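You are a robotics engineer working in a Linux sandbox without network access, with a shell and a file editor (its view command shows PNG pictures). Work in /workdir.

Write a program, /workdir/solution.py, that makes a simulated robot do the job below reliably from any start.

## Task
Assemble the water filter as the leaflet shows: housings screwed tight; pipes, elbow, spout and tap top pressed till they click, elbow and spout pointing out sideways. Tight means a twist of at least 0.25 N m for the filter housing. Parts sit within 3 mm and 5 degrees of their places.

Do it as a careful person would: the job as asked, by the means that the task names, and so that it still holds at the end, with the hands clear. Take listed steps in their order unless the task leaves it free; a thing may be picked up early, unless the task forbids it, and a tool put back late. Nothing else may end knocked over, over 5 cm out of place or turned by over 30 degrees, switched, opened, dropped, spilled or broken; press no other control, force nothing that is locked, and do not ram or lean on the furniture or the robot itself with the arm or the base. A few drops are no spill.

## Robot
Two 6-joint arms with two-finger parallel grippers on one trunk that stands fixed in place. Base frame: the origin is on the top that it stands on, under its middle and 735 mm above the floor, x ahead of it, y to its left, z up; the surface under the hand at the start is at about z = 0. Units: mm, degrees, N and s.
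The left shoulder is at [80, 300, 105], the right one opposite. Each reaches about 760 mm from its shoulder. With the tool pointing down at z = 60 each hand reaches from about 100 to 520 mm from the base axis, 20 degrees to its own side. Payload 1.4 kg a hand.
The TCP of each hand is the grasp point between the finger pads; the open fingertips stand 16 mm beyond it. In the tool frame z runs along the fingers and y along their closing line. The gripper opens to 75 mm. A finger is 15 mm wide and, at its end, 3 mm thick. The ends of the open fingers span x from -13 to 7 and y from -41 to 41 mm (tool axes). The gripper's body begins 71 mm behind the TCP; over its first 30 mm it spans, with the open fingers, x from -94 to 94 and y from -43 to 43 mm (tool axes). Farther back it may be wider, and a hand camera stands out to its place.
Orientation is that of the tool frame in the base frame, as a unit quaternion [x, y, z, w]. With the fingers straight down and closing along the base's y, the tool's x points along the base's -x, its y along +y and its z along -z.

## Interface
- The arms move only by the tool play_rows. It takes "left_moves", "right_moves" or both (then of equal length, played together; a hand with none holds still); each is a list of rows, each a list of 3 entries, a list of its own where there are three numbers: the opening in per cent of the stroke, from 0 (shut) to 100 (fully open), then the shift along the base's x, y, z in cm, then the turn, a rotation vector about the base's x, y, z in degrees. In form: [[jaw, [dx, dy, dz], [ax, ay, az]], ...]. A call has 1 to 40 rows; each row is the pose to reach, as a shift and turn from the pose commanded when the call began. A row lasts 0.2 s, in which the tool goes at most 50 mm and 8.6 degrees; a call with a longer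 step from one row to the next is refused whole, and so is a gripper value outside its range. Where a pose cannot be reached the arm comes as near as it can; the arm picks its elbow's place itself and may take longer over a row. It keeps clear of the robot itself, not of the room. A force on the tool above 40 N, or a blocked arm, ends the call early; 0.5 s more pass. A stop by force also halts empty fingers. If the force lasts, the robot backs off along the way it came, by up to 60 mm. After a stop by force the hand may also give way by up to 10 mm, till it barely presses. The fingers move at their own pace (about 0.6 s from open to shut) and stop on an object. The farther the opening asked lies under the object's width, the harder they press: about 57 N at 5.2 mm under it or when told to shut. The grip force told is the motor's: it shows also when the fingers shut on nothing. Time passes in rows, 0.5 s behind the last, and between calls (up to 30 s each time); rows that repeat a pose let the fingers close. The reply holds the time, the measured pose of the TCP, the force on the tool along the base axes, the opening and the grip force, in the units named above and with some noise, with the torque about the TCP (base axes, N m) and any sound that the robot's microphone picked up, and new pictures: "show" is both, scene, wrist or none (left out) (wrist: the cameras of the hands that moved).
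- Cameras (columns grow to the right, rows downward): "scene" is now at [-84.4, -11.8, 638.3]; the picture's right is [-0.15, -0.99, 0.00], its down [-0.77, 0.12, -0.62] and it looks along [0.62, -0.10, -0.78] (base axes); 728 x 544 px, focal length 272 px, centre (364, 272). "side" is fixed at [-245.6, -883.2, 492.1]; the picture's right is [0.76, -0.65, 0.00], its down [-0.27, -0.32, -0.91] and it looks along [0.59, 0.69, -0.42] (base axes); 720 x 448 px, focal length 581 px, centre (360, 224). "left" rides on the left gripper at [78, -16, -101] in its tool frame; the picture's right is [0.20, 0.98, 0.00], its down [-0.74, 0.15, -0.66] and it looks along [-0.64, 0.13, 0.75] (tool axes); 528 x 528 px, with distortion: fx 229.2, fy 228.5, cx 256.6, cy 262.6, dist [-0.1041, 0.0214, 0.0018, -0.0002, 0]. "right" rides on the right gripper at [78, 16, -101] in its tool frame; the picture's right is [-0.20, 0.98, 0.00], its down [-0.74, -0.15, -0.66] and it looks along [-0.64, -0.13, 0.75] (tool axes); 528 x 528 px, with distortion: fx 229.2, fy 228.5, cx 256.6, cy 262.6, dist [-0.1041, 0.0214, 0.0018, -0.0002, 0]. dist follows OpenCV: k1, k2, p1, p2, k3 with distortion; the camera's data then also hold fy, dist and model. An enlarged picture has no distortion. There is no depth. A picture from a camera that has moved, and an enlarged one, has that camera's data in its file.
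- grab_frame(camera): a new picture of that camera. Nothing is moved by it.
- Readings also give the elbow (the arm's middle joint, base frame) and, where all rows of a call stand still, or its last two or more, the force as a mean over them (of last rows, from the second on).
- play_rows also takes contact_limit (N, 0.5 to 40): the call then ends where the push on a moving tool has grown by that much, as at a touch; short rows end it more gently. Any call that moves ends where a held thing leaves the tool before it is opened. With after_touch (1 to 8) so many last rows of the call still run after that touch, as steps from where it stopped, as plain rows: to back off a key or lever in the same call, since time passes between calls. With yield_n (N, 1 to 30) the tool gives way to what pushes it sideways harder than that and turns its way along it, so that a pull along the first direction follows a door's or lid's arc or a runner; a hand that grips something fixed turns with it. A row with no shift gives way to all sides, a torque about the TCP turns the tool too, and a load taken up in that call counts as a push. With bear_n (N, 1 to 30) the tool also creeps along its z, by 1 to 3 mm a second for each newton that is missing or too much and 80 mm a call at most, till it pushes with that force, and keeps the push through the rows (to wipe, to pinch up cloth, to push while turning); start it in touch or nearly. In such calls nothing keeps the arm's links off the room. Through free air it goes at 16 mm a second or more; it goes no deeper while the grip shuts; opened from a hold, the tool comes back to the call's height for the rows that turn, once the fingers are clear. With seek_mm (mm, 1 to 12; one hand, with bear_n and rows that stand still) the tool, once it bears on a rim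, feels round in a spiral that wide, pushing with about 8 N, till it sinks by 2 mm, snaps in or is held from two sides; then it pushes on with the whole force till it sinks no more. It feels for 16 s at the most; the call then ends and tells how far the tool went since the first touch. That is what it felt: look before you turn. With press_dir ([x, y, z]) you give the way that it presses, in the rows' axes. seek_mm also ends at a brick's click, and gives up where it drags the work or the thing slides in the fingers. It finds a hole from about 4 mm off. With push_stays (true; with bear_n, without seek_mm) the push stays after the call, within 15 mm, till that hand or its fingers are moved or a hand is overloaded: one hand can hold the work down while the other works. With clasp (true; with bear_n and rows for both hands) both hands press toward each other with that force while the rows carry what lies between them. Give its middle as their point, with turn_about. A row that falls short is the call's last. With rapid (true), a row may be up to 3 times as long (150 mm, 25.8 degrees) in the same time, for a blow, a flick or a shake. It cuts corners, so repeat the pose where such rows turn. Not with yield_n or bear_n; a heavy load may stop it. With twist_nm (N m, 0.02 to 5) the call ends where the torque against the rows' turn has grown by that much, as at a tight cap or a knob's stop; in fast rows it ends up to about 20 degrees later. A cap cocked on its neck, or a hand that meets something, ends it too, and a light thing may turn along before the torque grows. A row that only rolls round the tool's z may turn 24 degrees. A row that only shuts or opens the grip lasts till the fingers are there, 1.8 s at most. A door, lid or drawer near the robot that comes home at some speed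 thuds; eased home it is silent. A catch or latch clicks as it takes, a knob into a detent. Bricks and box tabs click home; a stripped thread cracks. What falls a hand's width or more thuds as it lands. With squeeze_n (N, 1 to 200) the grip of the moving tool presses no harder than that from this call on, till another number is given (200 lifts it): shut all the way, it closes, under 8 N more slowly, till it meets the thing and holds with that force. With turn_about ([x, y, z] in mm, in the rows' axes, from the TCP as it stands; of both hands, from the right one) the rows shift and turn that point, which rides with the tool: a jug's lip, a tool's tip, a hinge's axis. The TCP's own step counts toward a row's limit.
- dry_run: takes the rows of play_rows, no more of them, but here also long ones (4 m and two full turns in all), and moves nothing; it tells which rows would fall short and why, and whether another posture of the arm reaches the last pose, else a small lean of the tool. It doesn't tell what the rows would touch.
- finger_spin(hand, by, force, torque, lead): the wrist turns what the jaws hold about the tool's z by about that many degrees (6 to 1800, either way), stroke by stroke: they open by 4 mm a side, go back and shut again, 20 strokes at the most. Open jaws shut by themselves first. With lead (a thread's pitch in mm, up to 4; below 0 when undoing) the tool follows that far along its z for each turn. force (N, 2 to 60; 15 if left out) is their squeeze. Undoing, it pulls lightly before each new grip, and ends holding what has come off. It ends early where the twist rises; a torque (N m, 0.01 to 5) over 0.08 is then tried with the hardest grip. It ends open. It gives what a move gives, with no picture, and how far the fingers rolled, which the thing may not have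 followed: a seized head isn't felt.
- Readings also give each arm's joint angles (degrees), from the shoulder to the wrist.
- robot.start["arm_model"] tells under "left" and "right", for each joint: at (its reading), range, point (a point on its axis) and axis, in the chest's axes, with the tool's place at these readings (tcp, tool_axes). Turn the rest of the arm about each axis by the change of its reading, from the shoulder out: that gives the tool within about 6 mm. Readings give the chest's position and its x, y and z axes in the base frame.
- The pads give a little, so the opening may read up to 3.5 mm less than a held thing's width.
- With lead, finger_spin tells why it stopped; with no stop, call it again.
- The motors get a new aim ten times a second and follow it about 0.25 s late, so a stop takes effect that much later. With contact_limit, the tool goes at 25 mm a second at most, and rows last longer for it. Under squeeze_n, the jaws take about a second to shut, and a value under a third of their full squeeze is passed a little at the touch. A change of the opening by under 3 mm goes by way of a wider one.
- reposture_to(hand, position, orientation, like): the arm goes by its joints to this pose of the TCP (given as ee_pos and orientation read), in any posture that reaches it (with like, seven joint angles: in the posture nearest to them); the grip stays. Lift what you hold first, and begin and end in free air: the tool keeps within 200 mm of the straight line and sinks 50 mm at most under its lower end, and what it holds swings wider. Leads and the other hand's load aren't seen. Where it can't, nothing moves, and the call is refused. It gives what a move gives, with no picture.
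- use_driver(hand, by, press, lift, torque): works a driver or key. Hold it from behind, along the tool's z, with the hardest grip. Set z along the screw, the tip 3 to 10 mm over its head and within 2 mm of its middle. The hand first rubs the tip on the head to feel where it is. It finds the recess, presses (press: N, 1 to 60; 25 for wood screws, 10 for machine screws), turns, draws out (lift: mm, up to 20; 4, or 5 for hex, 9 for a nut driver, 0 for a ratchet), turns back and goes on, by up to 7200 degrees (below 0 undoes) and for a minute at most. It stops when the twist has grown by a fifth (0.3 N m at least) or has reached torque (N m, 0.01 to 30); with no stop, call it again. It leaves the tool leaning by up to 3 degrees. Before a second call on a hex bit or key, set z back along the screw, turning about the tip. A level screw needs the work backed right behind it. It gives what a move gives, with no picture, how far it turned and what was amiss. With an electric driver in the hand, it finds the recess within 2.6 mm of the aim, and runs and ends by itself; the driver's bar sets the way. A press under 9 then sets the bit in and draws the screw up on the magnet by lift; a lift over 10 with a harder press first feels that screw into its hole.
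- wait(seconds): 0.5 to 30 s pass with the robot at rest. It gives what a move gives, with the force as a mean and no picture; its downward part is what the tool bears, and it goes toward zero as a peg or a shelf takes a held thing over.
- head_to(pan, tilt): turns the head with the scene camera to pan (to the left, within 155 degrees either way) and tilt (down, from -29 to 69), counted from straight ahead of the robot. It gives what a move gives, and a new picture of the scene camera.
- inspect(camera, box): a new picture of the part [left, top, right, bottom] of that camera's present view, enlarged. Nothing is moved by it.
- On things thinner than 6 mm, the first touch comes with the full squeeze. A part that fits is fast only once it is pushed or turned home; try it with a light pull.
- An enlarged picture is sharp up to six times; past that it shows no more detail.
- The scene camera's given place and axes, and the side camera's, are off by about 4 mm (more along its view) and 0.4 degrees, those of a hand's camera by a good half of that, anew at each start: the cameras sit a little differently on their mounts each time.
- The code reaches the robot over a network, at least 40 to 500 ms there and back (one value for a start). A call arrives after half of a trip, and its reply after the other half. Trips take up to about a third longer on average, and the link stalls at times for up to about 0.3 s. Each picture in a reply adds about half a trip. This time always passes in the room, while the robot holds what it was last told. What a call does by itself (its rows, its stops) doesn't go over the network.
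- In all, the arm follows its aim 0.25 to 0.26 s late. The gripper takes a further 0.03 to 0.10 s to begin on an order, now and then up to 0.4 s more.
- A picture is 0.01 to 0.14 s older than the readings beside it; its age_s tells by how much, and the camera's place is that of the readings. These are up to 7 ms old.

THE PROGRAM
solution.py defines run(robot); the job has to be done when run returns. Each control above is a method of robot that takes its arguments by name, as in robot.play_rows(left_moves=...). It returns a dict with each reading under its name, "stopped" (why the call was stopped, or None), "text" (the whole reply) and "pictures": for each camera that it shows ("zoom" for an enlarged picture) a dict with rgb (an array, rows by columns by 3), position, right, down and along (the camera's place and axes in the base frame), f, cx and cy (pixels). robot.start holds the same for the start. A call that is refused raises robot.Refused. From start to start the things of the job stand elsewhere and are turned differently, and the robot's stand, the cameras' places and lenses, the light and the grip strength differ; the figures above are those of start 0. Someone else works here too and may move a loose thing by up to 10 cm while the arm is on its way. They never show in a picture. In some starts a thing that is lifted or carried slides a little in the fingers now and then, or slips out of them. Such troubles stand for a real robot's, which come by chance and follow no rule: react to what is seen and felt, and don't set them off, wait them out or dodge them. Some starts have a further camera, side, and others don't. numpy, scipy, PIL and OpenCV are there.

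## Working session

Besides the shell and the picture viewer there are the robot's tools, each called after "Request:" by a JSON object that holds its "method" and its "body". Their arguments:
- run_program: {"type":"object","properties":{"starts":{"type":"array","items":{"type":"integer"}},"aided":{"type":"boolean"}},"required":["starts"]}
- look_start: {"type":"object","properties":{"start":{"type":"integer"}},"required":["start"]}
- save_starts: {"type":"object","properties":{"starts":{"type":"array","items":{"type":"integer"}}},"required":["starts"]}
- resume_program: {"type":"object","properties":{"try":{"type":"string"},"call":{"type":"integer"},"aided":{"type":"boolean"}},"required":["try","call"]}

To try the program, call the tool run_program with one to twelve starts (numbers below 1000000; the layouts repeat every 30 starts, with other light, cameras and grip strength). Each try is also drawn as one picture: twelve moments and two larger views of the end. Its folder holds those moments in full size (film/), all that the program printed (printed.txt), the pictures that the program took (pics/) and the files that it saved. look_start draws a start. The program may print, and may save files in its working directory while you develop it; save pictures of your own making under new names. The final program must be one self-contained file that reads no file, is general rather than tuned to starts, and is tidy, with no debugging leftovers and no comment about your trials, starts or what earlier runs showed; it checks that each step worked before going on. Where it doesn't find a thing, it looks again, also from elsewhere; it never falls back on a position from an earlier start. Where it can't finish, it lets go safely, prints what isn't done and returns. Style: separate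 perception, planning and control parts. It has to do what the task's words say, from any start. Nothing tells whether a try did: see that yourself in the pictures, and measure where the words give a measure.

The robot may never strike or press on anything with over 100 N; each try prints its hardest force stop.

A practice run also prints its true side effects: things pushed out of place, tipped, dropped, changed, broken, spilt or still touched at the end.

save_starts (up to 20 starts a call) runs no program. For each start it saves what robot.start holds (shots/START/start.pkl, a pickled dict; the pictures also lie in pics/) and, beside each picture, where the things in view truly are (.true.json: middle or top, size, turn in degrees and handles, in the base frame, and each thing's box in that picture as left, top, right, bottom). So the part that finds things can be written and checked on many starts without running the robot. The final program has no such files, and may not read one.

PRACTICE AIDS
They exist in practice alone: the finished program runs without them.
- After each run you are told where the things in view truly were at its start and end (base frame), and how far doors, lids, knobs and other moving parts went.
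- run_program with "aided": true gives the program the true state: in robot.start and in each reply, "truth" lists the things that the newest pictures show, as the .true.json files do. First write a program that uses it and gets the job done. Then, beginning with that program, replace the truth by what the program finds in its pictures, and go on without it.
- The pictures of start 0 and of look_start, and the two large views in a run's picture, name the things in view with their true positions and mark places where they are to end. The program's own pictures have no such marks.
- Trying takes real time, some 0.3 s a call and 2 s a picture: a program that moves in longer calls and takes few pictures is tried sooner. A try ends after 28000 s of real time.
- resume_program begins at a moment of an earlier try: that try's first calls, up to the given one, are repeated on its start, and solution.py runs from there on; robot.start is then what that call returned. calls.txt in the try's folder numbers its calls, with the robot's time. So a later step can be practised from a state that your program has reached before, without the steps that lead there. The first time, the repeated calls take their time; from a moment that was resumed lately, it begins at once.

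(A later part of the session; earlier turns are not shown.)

Request:
{"method": "run_program", "body": {"starts": [46,48,49,63,72,96,75,107,56,52,54,59]}}

```text
start 46: the program ran to its end; ended at 2177 s after 859 calls; force stops 0; side effects: none; picture: runs/025_start46/film.png
truly, at the start (base frame, mm): filter base middle [350.0, 52.0, 43.0], turned -90.0 degrees; red seal ring middle [270.0, -173.0, 23.0], turned -90.0 degrees; white sediment cartridge middle [161.0, 320.0, 18.0], turned -79.0 degrees; grey top guide middle [458.0, 266.0, 24.0], turned 163.0 degrees; red seal ring middle [270.0, -258.0, 23.0], turned -90.0 degrees; black carbon cartridge middle [173.0, 258.0, 50.0], turned 96.0 degrees; grey top guide middle [440.0, 538.0, 12.0], turned -74.0 degrees; red seal ring middle [270.0, -343.0, 23.0], turned -90.0 degrees; orange resin cartridge middle [529.0, 216.0, 62.0], turned -122.0 degrees; grey top guide middle [236.0, 523.0, 16.0], turned -3.0 degrees; chrome trim ring middle [181.0, -225.0, 6.0], turned -100.0 degrees; filter housing middle [303.0, 589.0, 28.0], turned -178.0 degrees; filter housing middle [433.0, 436.0, 72.0], turned -60.0 degrees; filter housing middle [132.0, 79.0, 28.0], turned -86.0 degrees; blue link pipe middle [411.0, -253.0, 30.0], turned -176.0 degrees; blue link pipe middle [195.0, -358.0, 18.0], turned 171.0 degrees
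truly, at the end (base frame, mm): filter base middle [350.0, 52.0, 43.0], turned -90.0 degrees; red seal ring middle [376.0, 161.0, 49.0], turned -74.0 degrees; white sediment cartridge middle [376.0, 162.0, 97.0], turned -137.0 degrees; red seal ring middle [377.0, -9.0, 49.0], turned -15.0 degrees; black carbon cartridge middle [376.0, 77.0, 97.0], turned 66.0 degrees; grey top guide middle [376.0, 77.0, 149.0], turned -136.0 degrees; red seal ring middle [377.0, 77.0, 49.0], turned -30.0 degrees; orange resin cartridge middle [377.0, -7.0, 97.0], turned -150.0 degrees; grey top guide middle [377.0, -7.0, 149.0], turned -14.0 degrees; chrome trim ring middle [379.0, -83.0, 53.0], turned -116.0 degrees; filter housing middle [377.0, -8.0, 111.0], turned -153.0 degrees; filter housing middle [376.0, 162.0, 111.0], turned -106.0 degrees; filter housing middle [377.0, 77.0, 111.0], turned 99.0 degrees; blue link pipe middle [305.0, 119.0, 65.0], turned 90.0 degrees; blue link pipe middle [306.0, 34.0, 65.0], turned 90.0 degrees; green inlet elbow middle [305.0, 201.0, 66.0], turned -90.0 degrees
failed [] last 17

start 48: the program ran to its end; ended at 2273 s after 1137 calls; force stops 0; side effects: none; picture: runs/025_start48/film.png
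truly, at the start (base frame, mm): filter base middle [374.0, 13.0, 43.0], turned -89.0 degrees; red seal ring middle [270.0, -223.0, 23.0], turned -90.0 degrees; white sediment cartridge middle [194.0, 510.0, 18.0], turned 3.0 degrees; grey top guide middle [324.0, 406.0, 24.0], turned 151.0 degrees; red seal ring middle [270.0, -308.0, 23.0], turned -90.0 degrees; black carbon cartridge middle [545.0, 112.0, 62.0], turned 83.0 degrees; grey top guide middle [171.0, 93.0, 12.0], turned -4.0 degrees; red seal ring middle [270.0, -393.0, 23.0], turned -90.0 degrees; orange resin cartridge middle [199.0, 228.0, 50.0], turned 41.0 degrees; grey top guide middle [265.0, 79.0, 24.0], turned 113.0 degrees; chrome trim ring middle [450.0, -279.0, 18.0], turned 71.0 degrees; filter housing middle [458.0, 451.0, 72.0], turned -49.0 degrees; filter housing middle [461.0, 236.0, 72.0], turned 26.0 degrees; filter housing middle [174.0, 365.0, 60.0], turned 168.0 degrees; blue link pipe middle [181.0, -242.0, 18.0], turned 157.0 degrees; blue link pipe middle [177.0, -373.0, 18.0], turned -40.0 degrees
truly, at the end (base frame, mm): filter base middle [370.0, 13.0, 43.0], turned -91.0 degrees; red seal ring middle [398.0, 122.0, 49.0], turned -46.0 degrees; white sediment cartridge middle [398.0, 122.0, 97.0], turned 136.0 degrees; red seal ring middle [396.0, -47.0, 49.0], turned 134.0 degrees; black carbon cartridge middle [397.0, 37.0, 97.0], turned 38.0 degrees; grey top guide middle [396.0, -47.0, 149.0], turned -100.0 degrees; red seal ring middle [397.0, 37.0, 49.0], turned -46.0 degrees; orange resin cartridge middle [397.0, -48.0, 97.0], turned -21.0 degrees; grey top guide middle [397.0, 37.0, 149.0], turned 68.0 degrees; chrome trim ring middle [398.0, -123.0, 53.0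], turned 86.0 degrees; filter housing middle [398.0, 37.0, 111.0], turned -73.0 degrees; filter housing middle [399.0, 122.0, 111.0], turned 47.0 degrees; filter housing middle [396.0, -48.0, 111.0], turned 65.0 degrees; blue link pipe middle [327.0, 81.0, 65.0], turned -89.0 degrees; blue link pipe middle [326.0, -4.0, 65.0], turned 89.0 degrees; green inlet elbow middle [328.0, 163.0, 66.0], turned -90.0 degrees
failed [16] last 17

start 49: the program ran to its end; ended at 1711 s after 809 calls; force stops 0; side effects: none; picture: runs/025_start49/film.png
truly, at the start (base frame, mm): filter base middle [350.0, -48.0, 43.0], turned -90.0 degrees; red seal ring middle [270.0, -273.0, 23.0], turned -90.0 degrees; white sediment cartridge middle [358.0, 304.0, 62.0], turned -130.0 degrees; grey top guide middle [201.0, 324.0, 16.0], turned -90.0 degrees; red seal ring middle [270.0, -358.0, 23.0], turned -90.0 degrees; black carbon cartridge middle [433.0, 258.0, 62.0], turned 92.0 degrees; grey top guide middle [539.0, 231.0, 24.0], turned 113.0 degrees; red seal ring middle [270.0, -443.0, 23.0], turned -90.0 degrees; orange resin cartridge middle [168.0, 47.0, 18.0], turned -89.0 degrees; grey top guide middle [301.0, 453.0, 12.0], turned -162.0 degrees; chrome trim ring middle [445.0, -383.0, 18.0], turned -90.0 degrees; filter housing middle [330.0, 194.0, 72.0], turned -44.0 degrees; filter housing middle [529.0, 368.0, 72.0], turned -116.0 degrees; filter housing middle [542.0, -16.0, 72.0], turned -139.0 degrees; blue link pipe middle [174.0, -340.0, 18.0], turned 42.0 degrees; blue link pipe middle [210.0, -187.0, 14.0], turned -1.0 degrees
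truly, at the end (base frame, mm): filter base middle [350.0, -47.0, 43.0], turned -90.0 degrees; red seal ring middle [377.0, 62.0, 49.0], turned -74.0 degrees; white sediment cartridge middle [377.0, 62.0, 97.0], turned -175.0 degrees; grey top guide middle [377.0, -23.0, 149.0], turned 104.0 degrees; red seal ring middle [376.0, -22.0, 49.0], turned -121.0 degrees; black carbon cartridge middle [377.0, -22.0, 97.0], turned -12.0 degrees; grey top guide middle [376.0, 62.0, 149.0], turned 15.0 degrees; red seal ring middle [377.0, -108.0, 49.0], turned 14.0 degrees; orange resin cartridge middle [376.0, -107.0, 97.0], turned -120.0 degrees; grey top guide middle [376.0, -107.0, 149.0], turned -77.0 degrees; chrome trim ring middle [380.0, -182.0, 53.0], turned -105.0 degrees; filter housing middle [376.0, 63.0, 111.0], turned -82.0 degrees; filter housing middle [377.0, -22.0, 111.0], turned -140.0 degrees; filter housing middle [377.0, -107.0, 111.0], turned 167.0 degrees; blue link pipe middle [305.0, 20.0, 65.0], turned -89.0 degrees; blue link pipe middle [306.0, -65.0, 65.0], turned -90.0 degrees
failed [] last 17

start 63: the program ran to its end; ended at 1629 s after 790 calls; force stops 0; side effects: none; picture: runs/025_start63/film.png
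truly, at the start (base frame, mm): filter base middle [310.0, -137.0, 41.0], turned 1.0 degrees; red seal ring middle [270.0, -423.0, 23.0], turned -90.0 degrees; white sediment cartridge middle [160.0, 201.0, 18.0], turned 90.0 degrees; grey top guide middle [325.0, 35.0, 24.0], turned -100.0 degrees; red seal ring middle [270.0, -508.0, 23.0], turned -90.0 degrees; black carbon cartridge middle [528.0, -136.0, 62.0], turned 138.0 degrees; grey top guide middle [196.0, 107.0, 12.0], turned -89.0 degrees; red seal ring middle [270.0, -593.0, 23.0], turned -90.0 degrees; orange resin cartridge middle [399.0, -9.0, 62.0], turned 124.0 degrees; grey top guide middle [544.0, -46.0, 24.0], turned -46.0 degrees; chrome trim ring middle [387.0, -416.0, 18.0], turned -109.0 degrees; filter housing middle [525.0, 115.0, 72.0], turned -33.0 degrees; filter housing middle [178.0, 9.0, 60.0], turned 113.0 degrees; filter housing middle [400.0, 295.0, 60.0], turned -78.0 degrees; blue link pipe middle [376.0, -491.0, 30.0], turned 107.0 degrees; blue link pipe middle [189.0, -308.0, 18.0], turned 136.0 degrees
truly, at the end (base frame, mm): filter base middle [295.0, -136.0, 41.0], turned 2.0 degrees; red seal ring middle [183.0, -113.0, 46.0], turned -118.0 degrees; white sediment cartridge middle [184.0, -114.0, 93.0], turned 76.0 degrees; grey top guide middle [182.0, -114.0, 145.0], turned -100.0 degrees; red seal ring middle [269.0, -111.0, 47.0], turned -88.0 degrees; black carbon cartridge middle [268.0, -111.0, 95.0], turned -144.0 degrees; grey top guide middle [267.0, -110.0, 146.0], turned -10.0 degrees; red seal ring middle [353.0, -107.0, 48.0], turned -118.0 degrees; orange resin cartridge middle [353.0, -107.0, 96.0], turned 67.0 degrees; grey top guide middle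 [352.0, -107.0, 147.0], turned -73.0 degrees; chrome trim ring middle [429.0, -101.0, 53.0], turned -136.0 degrees; filter housing middle [353.0, -107.0, 110.0], turned -111.0 degrees; filter housing middle [183.0, -113.0, 108.0], turned 122.0 degrees; filter housing middle [268.0, -110.0, 109.0], turned -171.0 degrees; blue link pipe middle [229.0, -183.0, 62.0], turned -178.0 degrees; blue link pipe middle [314.0, -180.0, 63.0], turned 1.0 degrees
failed [] last 17

start 72: the program ran to its end; ended at 1830 s after 846 calls; force stops 0; side effects: none; picture: runs/025_start72/film.png
truly, at the start (base frame, mm): filter base middle [358.0, -87.0, 43.0], turned -90.0 degrees; red seal ring middle [277.0, -312.0, 23.0], turned -90.0 degrees; white sediment cartridge middle [516.0, 272.0, 62.0], turned -82.0 degrees; grey top guide middle [232.0, 223.0, 24.0], turned -63.0 degrees; red seal ring middle [277.0, -397.0, 23.0], turned -90.0 degrees; black carbon cartridge middle [551.0, 205.0, 62.0], turned 44.0 degrees; grey top guide middle [207.0, 347.0, 12.0], turned -160.0 degrees; red seal ring middle [277.0, -482.0, 23.0], turned -90.0 degrees; orange resin cartridge middle [497.0, 70.0, 62.0], turned 111.0 degrees; grey top guide middle [197.0, -83.0, 16.0], turned 76.0 degrees; chrome trim ring middle [490.0, -594.0, 6.0], turned 170.0 degrees; filter housing middle [537.0, 345.0, 72.0], turned -134.0 degrees; filter housing middle [365.0, 233.0, 72.0], turned -2.0 degrees; filter housing middle [381.0, 330.0, 72.0], turned 0.0 degrees; blue link pipe middle [206.0, -175.0, 12.0], turned -134.0 degrees; blue link pipe middle [267.0, -560.0, 18.0], turned -54.0 degrees
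truly, at the end (base frame, mm): filter base middle [358.0, -87.0, 43.0], turned -90.0 degrees; red seal ring middle [386.0, 23.0, 49.0], turned -45.0 degrees; white sediment cartridge middle [385.0, 23.0, 97.0], turned -153.0 degrees; grey top guide middle [385.0, 22.0, 149.0], turned -106.0 degrees; red seal ring middle [384.0, -148.0, 49.0], turned -14.0 degrees; black carbon cartridge middle [384.0, -61.0, 97.0], turned 0.0 degrees; grey top guide middle [384.0, -62.0, 149.0], turned 52.0 degrees; red seal ring middle [385.0, -63.0, 49.0], turned 45.0 degrees; orange resin cartridge middle [384.0, -147.0, 97.0], turned 99.0 degrees; grey top guide middle [384.0, -148.0, 149.0], turned -39.0 degrees; chrome trim ring middle [387.0, -223.0, 53.0], turned -146.0 degrees; filter housing middle [385.0, -147.0, 111.0], turned 173.0 degrees; filter housing middle [385.0, 23.0, 111.0], turned -38.0 degrees; filter housing middle [385.0, -62.0, 111.0], turned -5.0 degrees; blue link pipe middle [314.0, -104.0, 65.0], turned 89.0 degrees; blue link pipe middle [314.0, -19.0, 65.0], turned 92.0 degrees
failed [] last 17

start 96: the program ran to its end; ended at 1833 s after 792 calls; force stops 0; side effects: none; picture: runs/025_start96/film.png
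truly, at the start (base frame, mm): filter base middle [265.0, -55.0, 41.0], turned 166.0 degrees; red seal ring middle [220.0, -273.0, 23.0], turned -90.0 degrees; white sediment cartridge middle [136.0, 204.0, 50.0], turned -120.0 degrees; grey top guide middle [328.0, 293.0, 24.0], turned -139.0 degrees; red seal ring middle [220.0, -358.0, 23.0], turned -90.0 degrees; black carbon cartridge middle [479.0, 264.0, 62.0], turned 99.0 degrees; grey top guide middle [251.0, 138.0, 24.0], turned -158.0 degrees; red seal ring middle [220.0, -443.0, 23.0], turned -90.0 degrees; orange resin cartridge middle [352.0, 89.0, 62.0], turned 155.0 degrees; grey top guide middle [129.0, 362.0, 12.0], turned -78.0 degrees; chrome trim ring middle [395.0, -383.0, 18.0], turned -90.0 degrees; filter housing middle [378.0, 461.0, 28.0], turned 180.0 degrees; filter housing middle [208.0, 481.0, 28.0], turned 1.0 degrees; filter housing middle [356.0, 190.0, 72.0], turned -7.0 degrees; blue link pipe middle [305.0, -283.0, 30.0], turned -90.0 degrees; blue link pipe middle [323.0, -442.0, 30.0], turned -66.0 degrees
truly, at the end (base frame, mm): filter base middle [260.0, -56.0, 41.0], turned 166.0 degrees; red seal ring middle [359.0, -109.0, 49.0], turned -105.0 degrees; white sediment cartridge middle [359.0, -110.0, 97.0], turned 153.0 degrees; grey top guide middle [275.0, -89.0, 147.0], turned 157.0 degrees; red seal ring middle [194.0, -68.0, 47.0], turned -135.0 degrees; black carbon cartridge middle [276.0, -89.0, 96.0], turned 41.0 degrees; grey top guide middle [357.0, -110.0, 148.0], turned 157.0 degrees; red seal ring middle [277.0, -89.0, 48.0], turned 109.0 degrees; orange resin cartridge middle [194.0, -68.0, 94.0], turned 96.0 degrees; grey top guide middle [193.0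, -68.0, 146.0], turned -77.0 degrees; chrome trim ring middle [121.0, -53.0, 49.0], turned 122.0 degrees; filter housing middle [194.0, -68.0, 109.0], turned -5.0 degrees; filter housing middle [277.0, -89.0, 110.0], turned -103.0 degrees; filter housing middle [359.0, -109.0, 111.0], turned -62.0 degrees; blue link pipe middle [336.0, -30.0, 64.0], turned 165.0 degrees; blue link pipe middle [253.0, -10.0, 63.0], turned 165.0 degrees
failed [] last 17

start 75: the program ran to its end; ended at 2872 s after 1534 calls; force stops 0; side effects: none; picture: runs/025_start75/film.png
truly, at the start (base frame, mm): filter base middle [544.0, 95.0, 43.0], turned 179.0 degrees; red seal ring middle [270.0, -223.0, 23.0], turned -90.0 degrees; white sediment cartridge middle [247.0, 37.0, 62.0], turned 62.0 degrees; grey top guide middle [377.0, 475.0, 12.0], turned 81.0 degrees; red seal ring middle [270.0, -308.0, 23.0], turned -90.0 degrees; black carbon cartridge middle [300.0, 385.0, 62.0], turned -12.0 degrees; red seal ring middle [270.0, -393.0, 23.0], turned -90.0 degrees; orange resin cartridge middle [310.0, 160.0, 62.0], turned 10.0 degrees; grey top guide middle [540.0, 289.0, 24.0], turned -151.0 degrees; chrome trim ring middle [168.0, -269.0, 6.0], turned -168.0 degrees; filter housing middle [219.0, 531.0, 28.0], turned -162.0 degrees; filter housing middle [446.0, 311.0, 72.0], turned -90.0 degrees; filter housing middle [518.0, 221.0, 72.0], turned 3.0 degrees; blue link pipe middle [401.0, -94.0, 30.0], turned -29.0 degrees; blue link pipe middle [328.0, 17.0, 30.0], turned 0.0 degrees; green inlet elbow middle [487.0, -403.0, 19.0], turned -125.0 degrees
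truly, at the end (base frame, mm): filter base middle [543.0, 93.0, 43.0], turned 179.0 degrees; red seal ring middle [654.0, 65.0, 50.0], turned -14.0 degrees; white sediment cartridge middle [653.0, 65.0, 97.0], turned 137.0 degrees; grey top guide middle [568.0, 67.0, 149.0], turned -30.0 degrees; red seal ring middle [483.0, 67.0, 49.0], turned -122.0 degrees; black carbon cartridge middle [568.0, 66.0, 97.0], turned -32.0 degrees; red seal ring middle [569.0, 66.0, 49.0], turned 31.0 degrees; orange resin cartridge middle [484.0, 67.0, 97.0], turned -17.0 degrees; chrome trim ring middle [408.0, 65.0, 53.0], turned 13.0 degrees; filter housing middle [483.0, 67.0, 111.0], turned -36.0 degrees; filter housing middle [653.0, 65.0, 112.0], turned -76.0 degrees; filter housing middle [568.0, 66.0, 111.0], turned -3.0 degrees; blue link pipe middle [526.0, 137.0, 65.0], turned 0.0 degrees; blue link pipe middle [611.0, 137.0, 65.0], turned -1.0 degrees; green inlet elbow middle [695.0, 134.0, 65.0], turned 173.0 degrees; chrome spout middle [380.0, 64.0, 135.0], turned -180.0 degrees
failed [17] last 17

start 107: the program ran to its end; ended at 1989 s after 802 calls; force stops 0; side effects: none; picture: runs/025_start107/film.png
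truly, at the start (base frame, mm): filter base middle [263.0, -126.0, 40.0], turned -176.0 degrees; red seal ring middle [270.0, -423.0, 23.0], turned -90.0 degrees; white sediment cartridge middle [198.0, 246.0, 50.0], turned -153.0 degrees; grey top guide middle [380.0, 264.0, 11.0], turned -52.0 degrees; red seal ring middle [270.0, -508.0, 23.0], turned -90.0 degrees; black carbon cartridge middle [409.0, 69.0, 62.0], turned 57.0 degrees; grey top guide middle [508.0, 133.0, 24.0], turned -161.0 degrees; red seal ring middle [270.0, -593.0, 23.0], turned -90.0 degrees; orange resin cartridge middle [184.0, 62.0, 50.0], turned 112.0 degrees; grey top guide middle [170.0, 145.0, 12.0], turned -172.0 degrees; chrome trim ring middle [142.0, -397.0, 6.0], turned 42.0 degrees; filter housing middle [397.0, 176.0, 72.0], turned 17.0 degrees; filter housing middle [541.0, 213.0, 72.0], turned -19.0 degrees; filter housing middle [539.0, 62.0, 72.0], turned -62.0 degrees; blue link pipe middle [417.0, -683.0, 18.0], turned -140.0 degrees; blue link pipe middle [180.0, -256.0, 18.0], turned 104.0 degrees
truly, at the end (base frame, mm): filter base middle [254.0, -129.0, 40.0], turned -179.0 degrees; red seal ring middle [364.0, -153.0, 49.0], turned -134.0 degrees; white sediment cartridge middle [363.0, -154.0, 97.0], turned 88.0 degrees; red seal ring middle [279.0, -156.0, 48.0], turned -104.0 degrees; black carbon cartridge middle [278.0, -156.0, 95.0], turned 1.0 degrees; grey top guide middle [276.0, -156.0, 147.0], turned 94.0 degrees; red seal ring middle [195.0, -156.0, 46.0], turned -164.0 degrees; orange resin cartridge middle [194.0, -157.0, 94.0], turned 68.0 degrees; grey top guide middle [192.0, -156.0, 145.0], turned -48.0 degrees; chrome trim ring middle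 [120.0, -160.0, 48.0], turned 145.0 degrees; filter housing middle [364.0, -154.0, 111.0], turned -66.0 degrees; filter housing middle [194.0, -157.0, 108.0], turned -86.0 degrees; filter housing middle [279.0, -155.0, 110.0], turned -114.0 degrees; blue link pipe middle [321.0, -84.0, 64.0], turned -177.0 degrees; blue link pipe middle [236.0, -85.0, 62.0], turned 1.0 degrees; green inlet elbow middle [402.0, -82.0, 67.0], turned -178.0 degrees
failed [] last 17

start 56: the program ran to its end; ended at 1660 s after 817 calls; force stops 0; side effects: none; picture: runs/025_start56/film.png
truly, at the start (base frame, mm): filter base middle [405.0, 180.0, 43.0], turned -89.0 degrees; red seal ring middle [270.0, -23.0, 23.0], turned -90.0 degrees; white sediment cartridge middle [183.0, 593.0, 50.0], turned -124.0 degrees; grey top guide middle [222.0, 464.0, 24.0], turned 64.0 degrees; red seal ring middle [270.0, -108.0, 23.0], turned -90.0 degrees; black carbon cartridge middle [223.0, 518.0, 62.0], turned -87.0 degrees; grey top guide middle [529.0, 365.0, 24.0], turned -40.0 degrees; red seal ring middle [270.0, -193.0, 23.0], turned -90.0 degrees; orange resin cartridge middle [235.0, 343.0, 62.0], turned -46.0 degrees; grey top guide middle [299.0, 673.0, 12.0], turned -150.0 degrees; chrome trim ring middle [143.0, 70.0, 6.0], turned -130.0 degrees; filter housing middle [425.0, 628.0, 72.0], turned 153.0 degrees; filter housing middle [538.0, 525.0, 72.0], turned -166.0 degrees; filter housing middle [402.0, 400.0, 72.0], turned 52.0 degrees; blue link pipe middle [449.0, -199.0, 30.0], turned 165.0 degrees; blue link pipe middle [191.0, -196.0, 18.0], turned -11.0 degrees
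truly, at the end (base frame, mm): filter base middle [404.0, 180.0, 43.0], turned -90.0 degrees; red seal ring middle [430.0, 289.0, 49.0], turned 31.0 degrees; white sediment cartridge middle [431.0, 290.0, 97.0], turned -101.0 degrees; grey top guide middle [430.0, 290.0, 149.0], turned 54.0 degrees; red seal ring middle [431.0, 205.0, 49.0], turned -28.0 degrees; black carbon cartridge middle [432.0, 205.0, 97.0], turned -88.0 degrees; grey top guide middle [431.0, 205.0, 149.0], turned -88.0 degrees; red seal ring middle [431.0, 121.0, 49.0], turned -27.0 degrees; orange resin cartridge middle [432.0, 120.0, 97.0], turned -134.0 degrees; grey top guide middle [431.0, 120.0, 149.0], turned 128.0 degrees; chrome trim ring middle [435.0, 46.0, 53.0], turned 36.0 degrees; filter housing middle [431.0, 205.0, 111.0], turned 88.0 degrees; filter housing middle [432.0, 120.0, 111.0], turned 164.0 degrees; filter housing middle [430.0, 290.0, 111.0], turned 26.0 degrees; blue link pipe middle [360.0, 162.0, 65.0], turned -90.0 degrees; blue link pipe middle [360.0, 247.0, 65.0], turned 91.0 degrees
failed [] last 17

start 52: the program ran to its end; ended at 1789 s after 853 calls; force stops 0; side effects: none; picture: runs/025_start52/film.png
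truly, at the start (base frame, mm): filter base middle [350.0, 2.0, 43.0], turned -90.0 degrees; red seal ring middle [270.0, -223.0, 23.0], turned -90.0 degrees; white sediment cartridge middle [469.0, 322.0, 62.0], turned -1.0 degrees; grey top guide middle [194.0, 122.0, 12.0], turned -73.0 degrees; red seal ring middle [270.0, -308.0, 23.0], turned -90.0 degrees; black carbon cartridge middle [157.0, 341.0, 18.0], turned -90.0 degrees; grey top guide middle [300.0, 393.0, 24.0], turned -160.0 degrees; red seal ring middle [270.0, -393.0, 23.0], turned -90.0 degrees; orange resin cartridge middle [375.0, 353.0, 62.0], turned -91.0 degrees; grey top guide middle [165.0, -16.0, 12.0], turned 42.0 degrees; chrome trim ring middle [289.0, -493.0, 6.0], turned -15.0 degrees; filter housing middle [179.0, 511.0, 28.0], turned -137.0 degrees; filter housing middle [517.0, 70.0, 72.0], turned -114.0 degrees; filter housing middle [460.0, 224.0, 72.0], turned -110.0 degrees; blue link pipe middle [438.0, -312.0, 30.0], turned -25.0 degrees; blue link pipe middle [192.0, -219.0, 18.0], turned 50.0 degrees
truly, at the end (base frame, mm): filter base middle [350.0, 2.0, 43.0], turned -90.0 degrees; red seal ring middle [378.0, 111.0, 49.0], turned -31.0 degrees; white sediment cartridge middle [378.0, 112.0, 97.0], turned -75.0 degrees; grey top guide middle [378.0, 27.0, 149.0], turned -121.0 degrees; red seal ring middle [377.0, -59.0, 49.0], turned 0.0 degrees; black carbon cartridge middle [378.0, 26.0, 97.0], turned 163.0 degrees; grey top guide middle [378.0, 112.0, 149.0], turned 168.0 degrees; red seal ring middle [378.0, 26.0, 49.0], turned 134.0 degrees; orange resin cartridge middle [377.0, -59.0, 97.0], turned -137.0 degrees; grey top guide middle [377.0, -58.0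, 149.0], turned 133.0 degrees; chrome trim ring middle [380.0, -133.0, 53.0], turned -15.0 degrees; filter housing middle [377.0, -58.0, 111.0], turned 81.0 degrees; filter housing middle [377.0, 27.0, 111.0], turned -64.0 degrees; filter housing middle [377.0, 112.0, 111.0], turned -88.0 degrees; blue link pipe middle [306.0, 69.0, 65.0], turned 90.0 degrees; blue link pipe middle [306.0, -16.0, 65.0], turned 92.0 degrees
failed [] last 17

start 54: the program ran to its end; ended at 1630 s after 782 calls; force stops 0; side effects: none; picture: runs/025_start54/film.png
truly, at the start (base frame, mm): filter base middle [350.0, 102.0, 43.0], turned -90.0 degrees; red seal ring middle [270.0, -123.0, 23.0], turned -90.0 degrees; white sediment cartridge middle [445.0, 545.0, 62.0], turned -5.0 degrees; grey top guide middle [184.0, 354.0, 12.0], turned -134.0 degrees; red seal ring middle [270.0, -208.0, 23.0], turned -90.0 degrees; black carbon cartridge middle [515.0, 532.0, 62.0], turned 36.0 degrees; grey top guide middle [306.0, 318.0, 24.0], turned -72.0 degrees; red seal ring middle [270.0, -293.0, 23.0], turned -90.0 degrees; orange resin cartridge middle [195.0, 517.0, 50.0], turned 93.0 degrees; grey top guide middle [187.0, 419.0, 12.0], turned 15.0 degrees; chrome trim ring middle [479.0, -5.0, 18.0], turned -126.0 degrees; filter housing middle [529.0, 429.0, 72.0], turned 168.0 degrees; filter housing middle [348.0, 393.0, 72.0], turned -61.0 degrees; filter housing middle [341.0, 637.0, 28.0], turned 176.0 degrees; blue link pipe middle [233.0, 146.0, 30.0], turned -118.0 degrees; blue link pipe middle [350.0, -342.0, 19.0], turned -142.0 degrees
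truly, at the end (base frame, mm): filter base middle [350.0, 102.0, 43.0], turned -91.0 degrees; red seal ring middle [377.0, 212.0, 49.0], turned -90.0 degrees; white sediment cartridge middle [378.0, 212.0, 97.0], turned -100.0 degrees; grey top guide middle [376.0, 41.0, 149.0], turned 13.0 degrees; red seal ring middle [377.0, 127.0, 49.0], turned -47.0 degrees; black carbon cartridge middle [378.0, 127.0, 97.0], turned -81.0 degrees; grey top guide middle [378.0, 212.0, 149.0], turned -71.0 degrees; red seal ring middle [376.0, 41.0, 49.0], turned -1.0 degrees; orange resin cartridge middle [376.0, 41.0, 97.0], turned 62.0 degrees; grey top guide middle [377.0, 127.0, 149.0], turned -13.0 degrees; chrome trim ring middle [378.0, -33.0, 53.0], turned -82.0 degrees; filter housing middle [378.0, 127.0, 111.0], turned 163.0 degrees; filter housing middle [379.0, 212.0, 111.0], turned -128.0 degrees; filter housing middle [377.0, 42.0, 111.0], turned 117.0 degrees; blue link pipe middle [307.0, 170.0, 65.0], turned -93.0 degrees; blue link pipe middle [306.0, 85.0, 65.0], turned 90.0 degrees
failed [] last 17

start 59: the program ran to its end; ended at 1760 s after 707 calls; force stops 0; side effects: none; picture: runs/025_start59/film.png
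truly, at the start (base frame, mm): filter base middle [350.0, -98.0, 43.0], turned -90.0 degrees; red seal ring middle [270.0, -323.0, 23.0], turned -90.0 degrees; white sediment cartridge middle [189.0, -82.0, 50.0], turned 143.0 degrees; grey top guide middle [191.0, 177.0, 12.0], turned -54.0 degrees; red seal ring middle [270.0, -408.0, 23.0], turned -90.0 degrees; black carbon cartridge middle [499.0, 37.0, 62.0], turned -114.0 degrees; grey top guide middle [200.0, 242.0, 12.0], turned 51.0 degrees; red seal ring middle [270.0, -493.0, 23.0], turned -90.0 degrees; orange resin cartridge middle [331.0, 102.0, 62.0], turned 12.0 degrees; grey top guide middle [469.0, 234.0, 24.0], turned -72.0 degrees; chrome trim ring middle [485.0, -432.0, 18.0], turned 81.0 degrees; filter housing middle [480.0, 350.0, 72.0], turned 44.0 degrees; filter housing middle [237.0, 413.0, 28.0], turned 3.0 degrees; filter housing middle [113.0, 7.0, 28.0], turned -87.0 degrees; blue link pipe middle [210.0, -168.0, 18.0], turned 75.0 degrees; blue link pipe middle [181.0, -439.0, 18.0], turned 173.0 degrees
truly, at the end (base frame, mm): filter base middle [350.0, -98.0, 43.0], turned -90.0 degrees; red seal ring middle [376.0, 12.0, 49.0], turned 134.0 degrees; white sediment cartridge middle [377.0, 12.0, 97.0], turned -171.0 degrees; grey top guide middle [376.0, 12.0, 149.0], turned -100.0 degrees; red seal ring middle [377.0, -74.0, 49.0], turned -105.0 degrees; black carbon cartridge middle [377.0, -73.0, 97.0], turned -142.0 degrees; grey top guide middle [375.0, -157.0, 149.0], turned 6.0 degrees; red seal ring middle [376.0, -157.0, 49.0], turned 29.0 degrees; orange resin cartridge middle [376.0, -157.0, 97.0], turned -63.0 degrees; grey top guide middle [376.0, -74.0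, 149.0], turned -109.0 degrees; chrome trim ring middle [379.0, -233.0, 53.0], turned 170.0 degrees; filter housing middle [377.0, 12.0, 111.0], turned -11.0 degrees; filter housing middle [376.0, -158.0, 111.0], turned -122.0 degrees; filter housing middle [377.0, -73.0, 111.0], turned 177.0 degrees; blue link pipe middle [305.0, -115.0, 65.0], turned 92.0 degrees; blue link pipe middle [306.0, -30.0, 65.0], turned -88.0 degrees
failed [] last 17
```

```bash
cd /workdir; for d in runs/025_start*; do echo $d $(stat -c '%y' $d/solution.py | cut -c12-19) $(stat -c '%y' $d/log.txt | cut -c12-19) $(ls -tr --time-style=+%T -l $d/pics | sed -n 2p | awk '{print $6}') $(grep -c TROUBLE $d/log.txt) $(grep END $d/log.txt); done; grep -H "TURNED" runs/025*/log.txt | sed 's/runs.025_//;s/.log.txt//' | cut -c1-90
```

```text
runs/025_start107 09:14:55 10:20:30 00:00:00 1 END [call 802 t 1987 cpu 165 mem 481]
runs/025_start46 09:14:57 10:26:47 00:00:00 1 END [call 859 t 2174 cpu 127 mem 498]
runs/025_start48 09:13:16 10:27:58 00:00:00 5 END [call 1137 t 2272 cpu 179 mem 483]
runs/025_start49 09:14:18 10:12:24 00:00:00 1 END [call 809 t 1710 cpu 148 mem 472]
runs/025_start52 09:14:58 10:17:13 00:00:00 2 END [call 853 t 1788 cpu 147 mem 495]
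runs/025_start54 09:14:58 10:11:53 00:00:00 1 END [call 782 t 1629 cpu 127 mem 472]
runs/025_start56 09:13:15 10:08:24 00:00:00 4 END [call 817 t 1659 cpu 128 mem 478]
runs/025_start59 09:14:16 10:12:30 00:00:00 0 END [call 707 t 1758 cpu 110 mem 465]
runs/025_start63 09:14:14 10:08:35 00:00:00 3 END [call 790 t 1628 cpu 164 mem 471]
runs/025_start72 09:13:16 10:14:06 00:00:00 0 END [call 846 t 1829 cpu 168 mem 470]
runs/025_start75 09:14:16 11:32:15 00:00:00 2 END [call 1534 t 2871 cpu 135 mem 475]
runs/025_start96 09:13:19 10:12:30 00:00:00 2 END [call 792 t 1832 cpu 147 mem 478]
start107:  TURNED elbow 0.71 0.86 0.38 0.75 #190
start107:  TURNED spout 0.62 1.00 0.81 0.52 #213
start46:  TURNED elbow 0.69 0.86 0.59 -1.93 #211
start46:  TURNED spout 0.55 0.98 0.75 -1.15 #241
start48:  TURNED elbow 0.69 0.86 0.81 -0.47 #215
start48:  TURNED spout 0.45 0.98 1.29 -29.42 #246
start48:  TURNED spout 0.50 1.00 0.16 -36.78 #247
start48:  TURNED spout 0.56 1.00 0.08 -36.37 #248
start48:  TURNED spout 0.50 0.98 0.99 -33.56 #268
start48:  TURNED spout 0.52 1.00 1.04 -35.13 #269
start48:  TURNED spout 0.56 0.98 0.99 -55.02 #351
start48:  TURNED spout 0.64 1.00 0.25 -56.11 #352
start49:  TURNED elbow 0.67 0.88 0.29 -1.27 #182
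start49:  TURNED spout 0.55 0.98 0.71 0.59 #213
start52:  TURNED elbow 0.66 0.87 0.90 -0.63 #197
start52:  TURNED spout 0.51 0.98 0.82 0.54 #227
start54:  TURNED elbow 0.71 0.86 0.32 -0.32 #186
start54:  TURNED spout 0.54 0.98 1.02 2.17 #214
start56:  TURNED elbow 0.71 0.85 0.57 -2.51 #195
start56:  TURNED spout 0.59 0.98 1.03 3.11 #230
start56:  TURNED spout 0.45 1.00 0.37 -0.46 #231
start59:  TURNED elbow 0.71 0.87 0.41 0.57 #162
start59:  TURNED spout 0.52 0.97 1.08 0.46 #181
start63:  TURNED elbow 0.61 0.91 0.38 0.75 #179
start63:  TURNED spout 0.57 1.00 0.29 1.05 #219
start72:  TURNED elbow 0.68 0.88 0.37 -1.93 #172
start72:  TURNED spout 0.54 0.97 0.73 0.45 #204
start75:  TURNED elbow 0.35 0.91 1.57 -5.91 #206
start75:  TURNED spout 0.58 0.97 0.93 0.30 #223
start96:  TURNED elbow 0.70 0.86 0.70 0.26 #198
start96:  TURNED spout 0.50 1.00 0.48 -0.36 #213
```

```bash
cd /workdir; sed -n '/STEP 16/,/STEP 17/p' runs/025_start48/log.txt | grep -v "glide\|  push\|sight\|costs\|head cost\|tiles\|slipped?\|look prior" | cut -c1-150 | head -90; echo; grep "STEP\|FAILED" runs/025_start75/log.txt | cut -c1-60
```

```text
STEP 16 spout [call 785 t 1606 cpu 120 mem 317]
  leg right 22.03 stop tilt 25 > 60 w 9.40 at [216.9 0.25 19.5] [call 785 t 1606 cpu 122 mem 483]
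   examined spout (1.25) moved [6.05 -1.25 -3.50] 30.18
   gripped 9.10 of 9.40
   held 0.53 [-0.39 0.09 -1.36] [2.56 -0.90 0.80] #225
  onward 30.95 stop [401.8 -123.3 45.7] [0.00 -0.00 1.00]
   held 0.47 [-0.18 -0.02 0.07] [1.74 0.53 1.03] #226
  at [1.58 -3.47 28.9]
   held 0.46 [0.37 0.29 -0.15] [-0.30 0.08 -0.15] #228
  at [-0.56 -0.39 21.7]
  entered [-0.15 1.81 14.3] of 14.00
   held 0.52 [-0.06 0.20 -0.11] [0.03 -0.13 -0.02] #230
  at [0.19 0.89 21.9]
   aligned 0.67 91.01 [-0.88 1.15 0.95] [-0.10 0.41 -0.05]
   TWICE spout 0.38 0.50 along -5.35 [-0.22 -5.31 0.91] [-1.09 0.60 -0.35] #232
  entered [-0.16 0.38 13.6] of 14.00
  down [0.06 0.30 6.31]
   TEXT 816 (heard: snap)
  leg right 18.62 stop tilt 60 > 60 w 9.40 at [401.3 -96.4 133.8] [call 819 t 1676 cpu 128 mem 483]
   socketed #234
   examined spout (1.36) moved [0.52 1.22 1.01] 0.63
   gripped 8.90 of 9.40
   TEXT 825 (heard: pop)
   held 0.55 [0.29 1.76 -1.59] [-0.04 -2.15 -1.05] #235
  onward 15.77 stop [402.3 -122.7 45.7] [0.00 0.00 1.00]
   held 0.44 [0.15 -0.33 2.74] [-0.16 -0.33 -0.11] #236
  at [-0.15 2.89 28.1]
   held 0.49 [-0.43 -0.05 0.02] [-0.13 0.49 0.22] #238
  at [0.13 -0.70 22.0]
  entered [0.91 0.64 10.4] of 14.00
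  down [0.59 0.72 4.43]
  leg right 5.55 final tilt 60 > 60 w 9.40 at [428.3 -122.8 133.9] [call 835 t 1707 cpu 132 mem 483]
   socketed #241
   examined spout (1.42) moved [-5.80 17.6 1.09] 35.35
   drift [-0.26 0.50 -0.38 0.84 -0.42 -0.81] [0.10 -0.20 -0.05 -0.08 0.03 0.02]
   gripped 8.90 of 9.40
   held 0.44 [0.06 1.75 -2.61] [0.08 -1.50 -1.19] #242
  onward 2.18 final [400.2 -123.1 45.6] [-0.00 0.00 1.00]
   held 0.43 [1.20 -0.56 -0.02] [0.04 -0.93 0.10] #243
  at [1.02 -2.56 24.0]
   held 0.44 [-0.50 0.15 -0.15] [0.06 0.51 -0.16] #244
  at [-0.91 -1.28 17.1]
   aligned 0.58 41.71 [-1.88 -3.01 -1.92] [-0.15 0.35 -0.46]
   TWICE spout 0.41 0.27 along -0.20 [0.02 -0.01 0.37] [0.93 -0.77 -10.1] #245
  entered [0.50 -0.13 10.8] of 14.00
  down [0.20 0.07 3.55]
   TEXT 857 (heard: snap)
   aligned 0.80 183.66 [-1.17 -0.77 -0.00] [0.05 0.25 -0.03]
  TURNED spout 0.45 0.98 1.29 -29.42 #246
   aligned 0.68 134.00 [-1.36 -2.78 -0.55] [0.07 0.49 -0.15]
  TURNED spout 0.50 1.00 0.16 -36.78 #247
   aligned 0.67 186.99 [0.01 -1.32 -0.06] [0.11 0.42 -0.11]
  TURNED spout 0.56 1.00 0.08 -36.37 #248
 TROUBLE the spout does not sit in its place [call 871 t 1791 cpu 136 mem 483]
   base by head 1.92
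survey (tap[355,-500,11]0.67 spou[384,-145,134]0.58) missing ()
  leg right 19.80 stop tilt 75 > 24 w 24.00 at [383.7 -145.3 133.8] [call 882 t 1793 cpu 138 mem 483]
   socketed #261
   examined spout (1.59) moved [15.1 -3.47 1.29] 35.28
   drift [0.21 -0.08 -0.29 0.89 0.28 0.22] [0.01 -0.19 -0.01 -0.40 0.06 -0.10]
   gripped 9.10 of 9.40
   TEXT 890 (heard: pop)
   held 0.39 [-0.55 0.13 3.91] [-0.30 -3.60 -0.08] #262
  onward 3.43 final [400.2 -123.1 45.6] [-0.00 0.00 1.00]
   held 0.32 [-1.31 -0.39 1.93] [0.02 1.96 0.34] #263
  at [-2.82 -0.98 27.0]
   held 0.32 [0.41 0.03 0.21] [-0.03 0.24 0.02] #265
  at [0.70 -1.59 15.6]
   aligned 0.49 50.49 [-3.45 -0.21 0.35] [-0.02 0.16 -0.13]
   TWICE spout 0.42 0.24 along -0.95 [0.14 -0.93 0.28] [0.74 -0.28 21.4] #266
   aligned 0.52 49.61 [-3.74 -1.21 -1.63] [-0.25 -0.24 -0.29]
   TWICE spout 0.37 0.22 along 1.42 [0.36 1.58 0.38] [3.47 -0.62 -0.86] #267
  entered [0.68 0.48 8.81] of 14.00
  down [-0.61 1.30 3.63]
   TEXT 906 (heard: snap)
   aligned 0.79 178.01 [-3.24 -0.39 0.07] [-0.00 0.43 -0.26]
  TURNED spout 0.50 0.98 0.99 -33.56 #268
   aligned 0.57 98.91 [-3.12 -0.51 0.69] [0.09 0.28 -0.31]
  TURNED spout 0.52 1.00 1.04 -35.13 #269
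 TROUBLE the spout does not sit in its place [call 918 t 1873 cpu 143 mem 483]
   base by head 4.36
survey (tap[355,-500,11]0.67 spou[383,-147,134]0.58) missing ()
  leg left 11.34 final tilt 75 > 75 w 9.40 at [383.5 -146.7 133.5] [call 929 t 1875 cpu 144 mem 483]
   socketed #282
   examined spout (1.28) moved [-1.00 0.08 0.37] 3.07
  leg right 21.54 stop tilt 75 > 24 w 24.00 at [382.5 -146.6 133.9] [call 933 t 1890 cpu 145 mem 483]
   socketed #287
   examined spout (1.49) moved [15.0 -4.17 0.07] 30.20
   gripped 8.80 of 9.40
   TEXT 940 (heard: pop)

STEP 0 seal ring [call 44 t 135 cpu 33 mem 324]
STEP 1 seal ring [call 69 t 195 cpu 38 mem 324]
STEP 2 seal ring [call 101 t 265 cpu 42 mem 324]
STEP 3 white sediment cartridge [call 130 t 327 cpu 46 mem 3
STEP 4 black carbon cartridge [call 153 t 377 cpu 48 mem 324
STEP 5 orange resin cartridge [call 170 t 412 cpu 50 mem 324
STEP 6 top guide [call 187 t 442 cpu 52 mem 324]
STEP 7 top guide [call 221 t 517 cpu 57 mem 324]
STEP 8 top guide [call 250 t 574 cpu 60 mem 324]
STEP 9 housing [call 269 t 612 cpu 61 mem 324]
STEP 10 housing [call 996 t 1698 cpu 72 mem 324]
STEP 11 housing [call 1107 t 1942 cpu 77 mem 324]
STEP 12 link pipe [call 1305 t 2369 cpu 99 mem 324]
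STEP 13 link pipe [call 1327 t 2411 cpu 102 mem 324]
STEP 14 elbow [call 1349 t 2457 cpu 104 mem 324]
STEP 15 trim ring [call 1425 t 2633 cpu 118 mem 324]
STEP 16 spout [call 1443 t 2670 cpu 121 mem 324]
STEP 17 tap top [call 1468 t 2727 cpu 128 mem 475]
FAILED 17
```

```bash
cd /workdir; sed -n '/    def sight_part/,/    def sight_held(/p' src/s80_eyes.py | head -75; sed -n '/STEP 9 /,/STEP 10 /p' runs/025_start75/log.txt | grep -v "glide\|sight\|held" | cut -c1-120 | sed -n 12,40p; ls -l --time-style=+%T runs/025_start75/ck | awk '{print $6,$7}' | sort | tr '\n' ' '; python3 build.py final; grep -n "log(\|show(\|now()\|#DEV\|\.reply" solution.py | head; grep -n "^\s*#" solution.py | grep -v "=====" | grep -i "start\|trial\|run \|earlier" ; python3 mont.py v/m.png 3 480 runs/025_start48/dbg/241.jpg runs/025_start48/dbg/261.jpg runs/025_start48/dbg/234.jpg
```

```text
    def sight_part(self, arm, part):
        """Looks at a loose part from close by. Returns how clearly it shows (1 and more is clear, 0 not at all),
        and its pose as the hand sees it; None if too much of it is hidden."""
        kind, world, socket = part.kind, self.world, self.world.socket_under(part)
        view = self.wrist_view(arm, part.middle, 1.15 * kind.shape.reach + (24.0 if socket is None else 55.0))
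        on_base, screens = world.over_base(part.middle), world.screens([part])
        if Outline(view, kind.shape, part.T, screens).share < 0.4:
            log("   hidden", show("hidden", view, [Outline(view, kind.shape, part.T, screens)]))  #DEV
            return None
        if socket is not None:
            local = inverse(world.fixture(on_base)) @ socket
            self.sight_fixture(arm, view, on_base)
            socket = world.fixture(on_base) @ local
        small = coarsened(view, 0.42)
        resting = Resting(small, kind, world, [part])
        if socket is None:
            T, share, evidence = resting.fit(nudged_onto_edges(small, kind.shape, part.T, screens, 12.0), 8.0, ((5.0, 3.0), (2.0, 1.0)))
        else:
            T, share, evidence = resting.socketed(socket, np.array([-15, 0, 15]))
        fits = Finder([small], world, on_base).candidates(kind, 2, (apply(part.T, search_shape(kind).middle), 45.0 if kind is SPOUT else 22.0), [part])
        log("   look", "prior", share, evidence, [f[1:] for f in fits])  #DEV
        fits += [(T, share, evidence + 0.15 * abs(evidence) + 2.0)] * bool(share > FAINT * kind.sure)
        if not fits:
            log("   not there", resting.shows_colour(part.T), show("not there", view, [Outline(view, kind.shape, part.T, screens)]))  #DEV
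            return 0.1 * resting.shows_colour(part.T), part.T
        T, share, _ = fit = max(fits, key=lambda fit: fit[2])
        if world.socket_under(Part(kind, T)) is None:
            T = self.refined(arm, view, kind, resting.levelled(fit)[0], screens)
        else:  #DEV
            log("   socketed", show(f"socketed {share:.2f}", view, [Outline(view, kind.shape, T, screens)]))  #DEV
        return share / kind.sure, min(T @ kind.equals(SPINS * 3), key=lambda C: norm(difference(C, part.T)[3:]))

    def refined(self, arm, view, kind, T, screens):
        """A resting part's pose from the full picture; the level of the table tells about the arm too."""
        lowest = apply(T, kind.corners)[apply(T, kind.corners)[:, 2].argmin()]
        sunk = 0.7 if abs(lowest[2] - self.world.floor(lowest)) < 1.0 else 2.5
        tilt = 0.7 if sunk < 1.0 and kind.apart(kind.levelled(T), T)[1] < 1.0 * DEG else 5.0
        sighting = self.sighting(arm, view, kind.shape, T, screens, spread((8.0, 8.0, sunk), (tilt, tilt, 5.0)), T,
                                 0.025 if kind.colour == CHROME else 0.008)
        return self.learn(arm, view, sighting) if sighting.share > FAINT * kind.sure else T

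    def sight_held(self, arm, view, kind, grip, looseness):
   head cost 1.61
  entered [-1.82 -1.55 13.4] of 13.20
  push 3.50 [-2.25 -2.46 12.5] read [10.0 0.10 3.70] 55.10
  push 3.50 [-2.06 -2.19 12.4] read [4.50 0.80 3.60] 55.10
  at [-0.79 -1.02 18.2]
   head cost 1.59
   hand costs [0.16 0.18 0.22 0.23]
   aligned 0.65 81.96 [-1.54 -2.82 2.72] [-0.17 0.41 0.38]
   TWICE housi 0.35 0.37 along 0.74 [-0.84 0.24 0.10] [-0.62 1.64 -0.25] #119
  entered [-0.48 -1.96 12.6] of 13.20
  push 3.50 [3.24 1.23 7.45] read [1.10 1.80 6.70] 55.50
  stroke left 7.20 45.00 tilt 75.00 z 112.17
   gripped 54.80 of 54.80
   turn 41.33 lag 0.67 [-0.19 -0.18 0.14] 54.80
  wound 41.33 False axis [0.07 -0.40 0.00] [call 313 t 709 cpu 66 mem 324]
   gripped 55.30 of 54.80
   TEXT 317 (stopped in row 4 (left hand): the torque grew by the amount asked; the commanded pose is now the measured o
   twist 0.30 0.89 of 0.50 [-0.16 -0.22 0.12] 55.40
   twist 0.45 1.09 of 0.50 [0.07 0.26 0.17] 55.30
   twist 0.60 0.87 of 0.50 [0.08 0.08 0.32] 55.30
   twist 0.60 1.28 of 0.50 [0.04 0.08 0.25] 55.30
   twist 0.60 1.13 of 0.50 [0.09 0.13 0.28] 55.30
   twist 0.60 0.49 of 0.50 [0.19 0.27 0.32] 55.30
  wound 58.75 True axis [-0.51 -0.28 0.00] [call 325 t 728 cpu 66 mem 324]
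   gripped 55.30 of 54.80
   TEXT 329 (stopped in row 3 (left hand): the torque grew by the amount asked; the commanded pose is now the measured o
   twist 0.30 1.15 of 0.53 [0.01 -0.05 0.13] 55.40
   twist 0.45 1.14 of 0.53 [-0.07 -0.07 0.15] 55.40
   twist 0.60 0.92 of 0.53 [0.10 0.19 0.31] 55.40
  09:17:46 44.pkl 09:19:10 69.pkl 09:20:59 101.pkl 09:22:50 130.pkl 09:24:06 153.pkl 09:25:16 170.pkl 09:26:13 187.pkl 09:28:49 221.pkl 09:31:05 250.pkl 09:32:18 269.pkl 10:41:48 996.pkl 10:55:50 1107.pkl 11:14:54 1305.pkl 11:16:43 1327.pkl 11:18:22 1349.pkl 11:23:53 1425.pkl 11:24:59 1443.pkl 11:26:59 1468.pkl 3632 lines
1129:    tan = np.log((colours[..., 0] + 5) / (colours[..., 2] + 5))
1171:    white = np.log(colours.min(-1) + 10) + np.log(0.6 + 0.4 * tint_likeness(colours, NEUTRAL))
```

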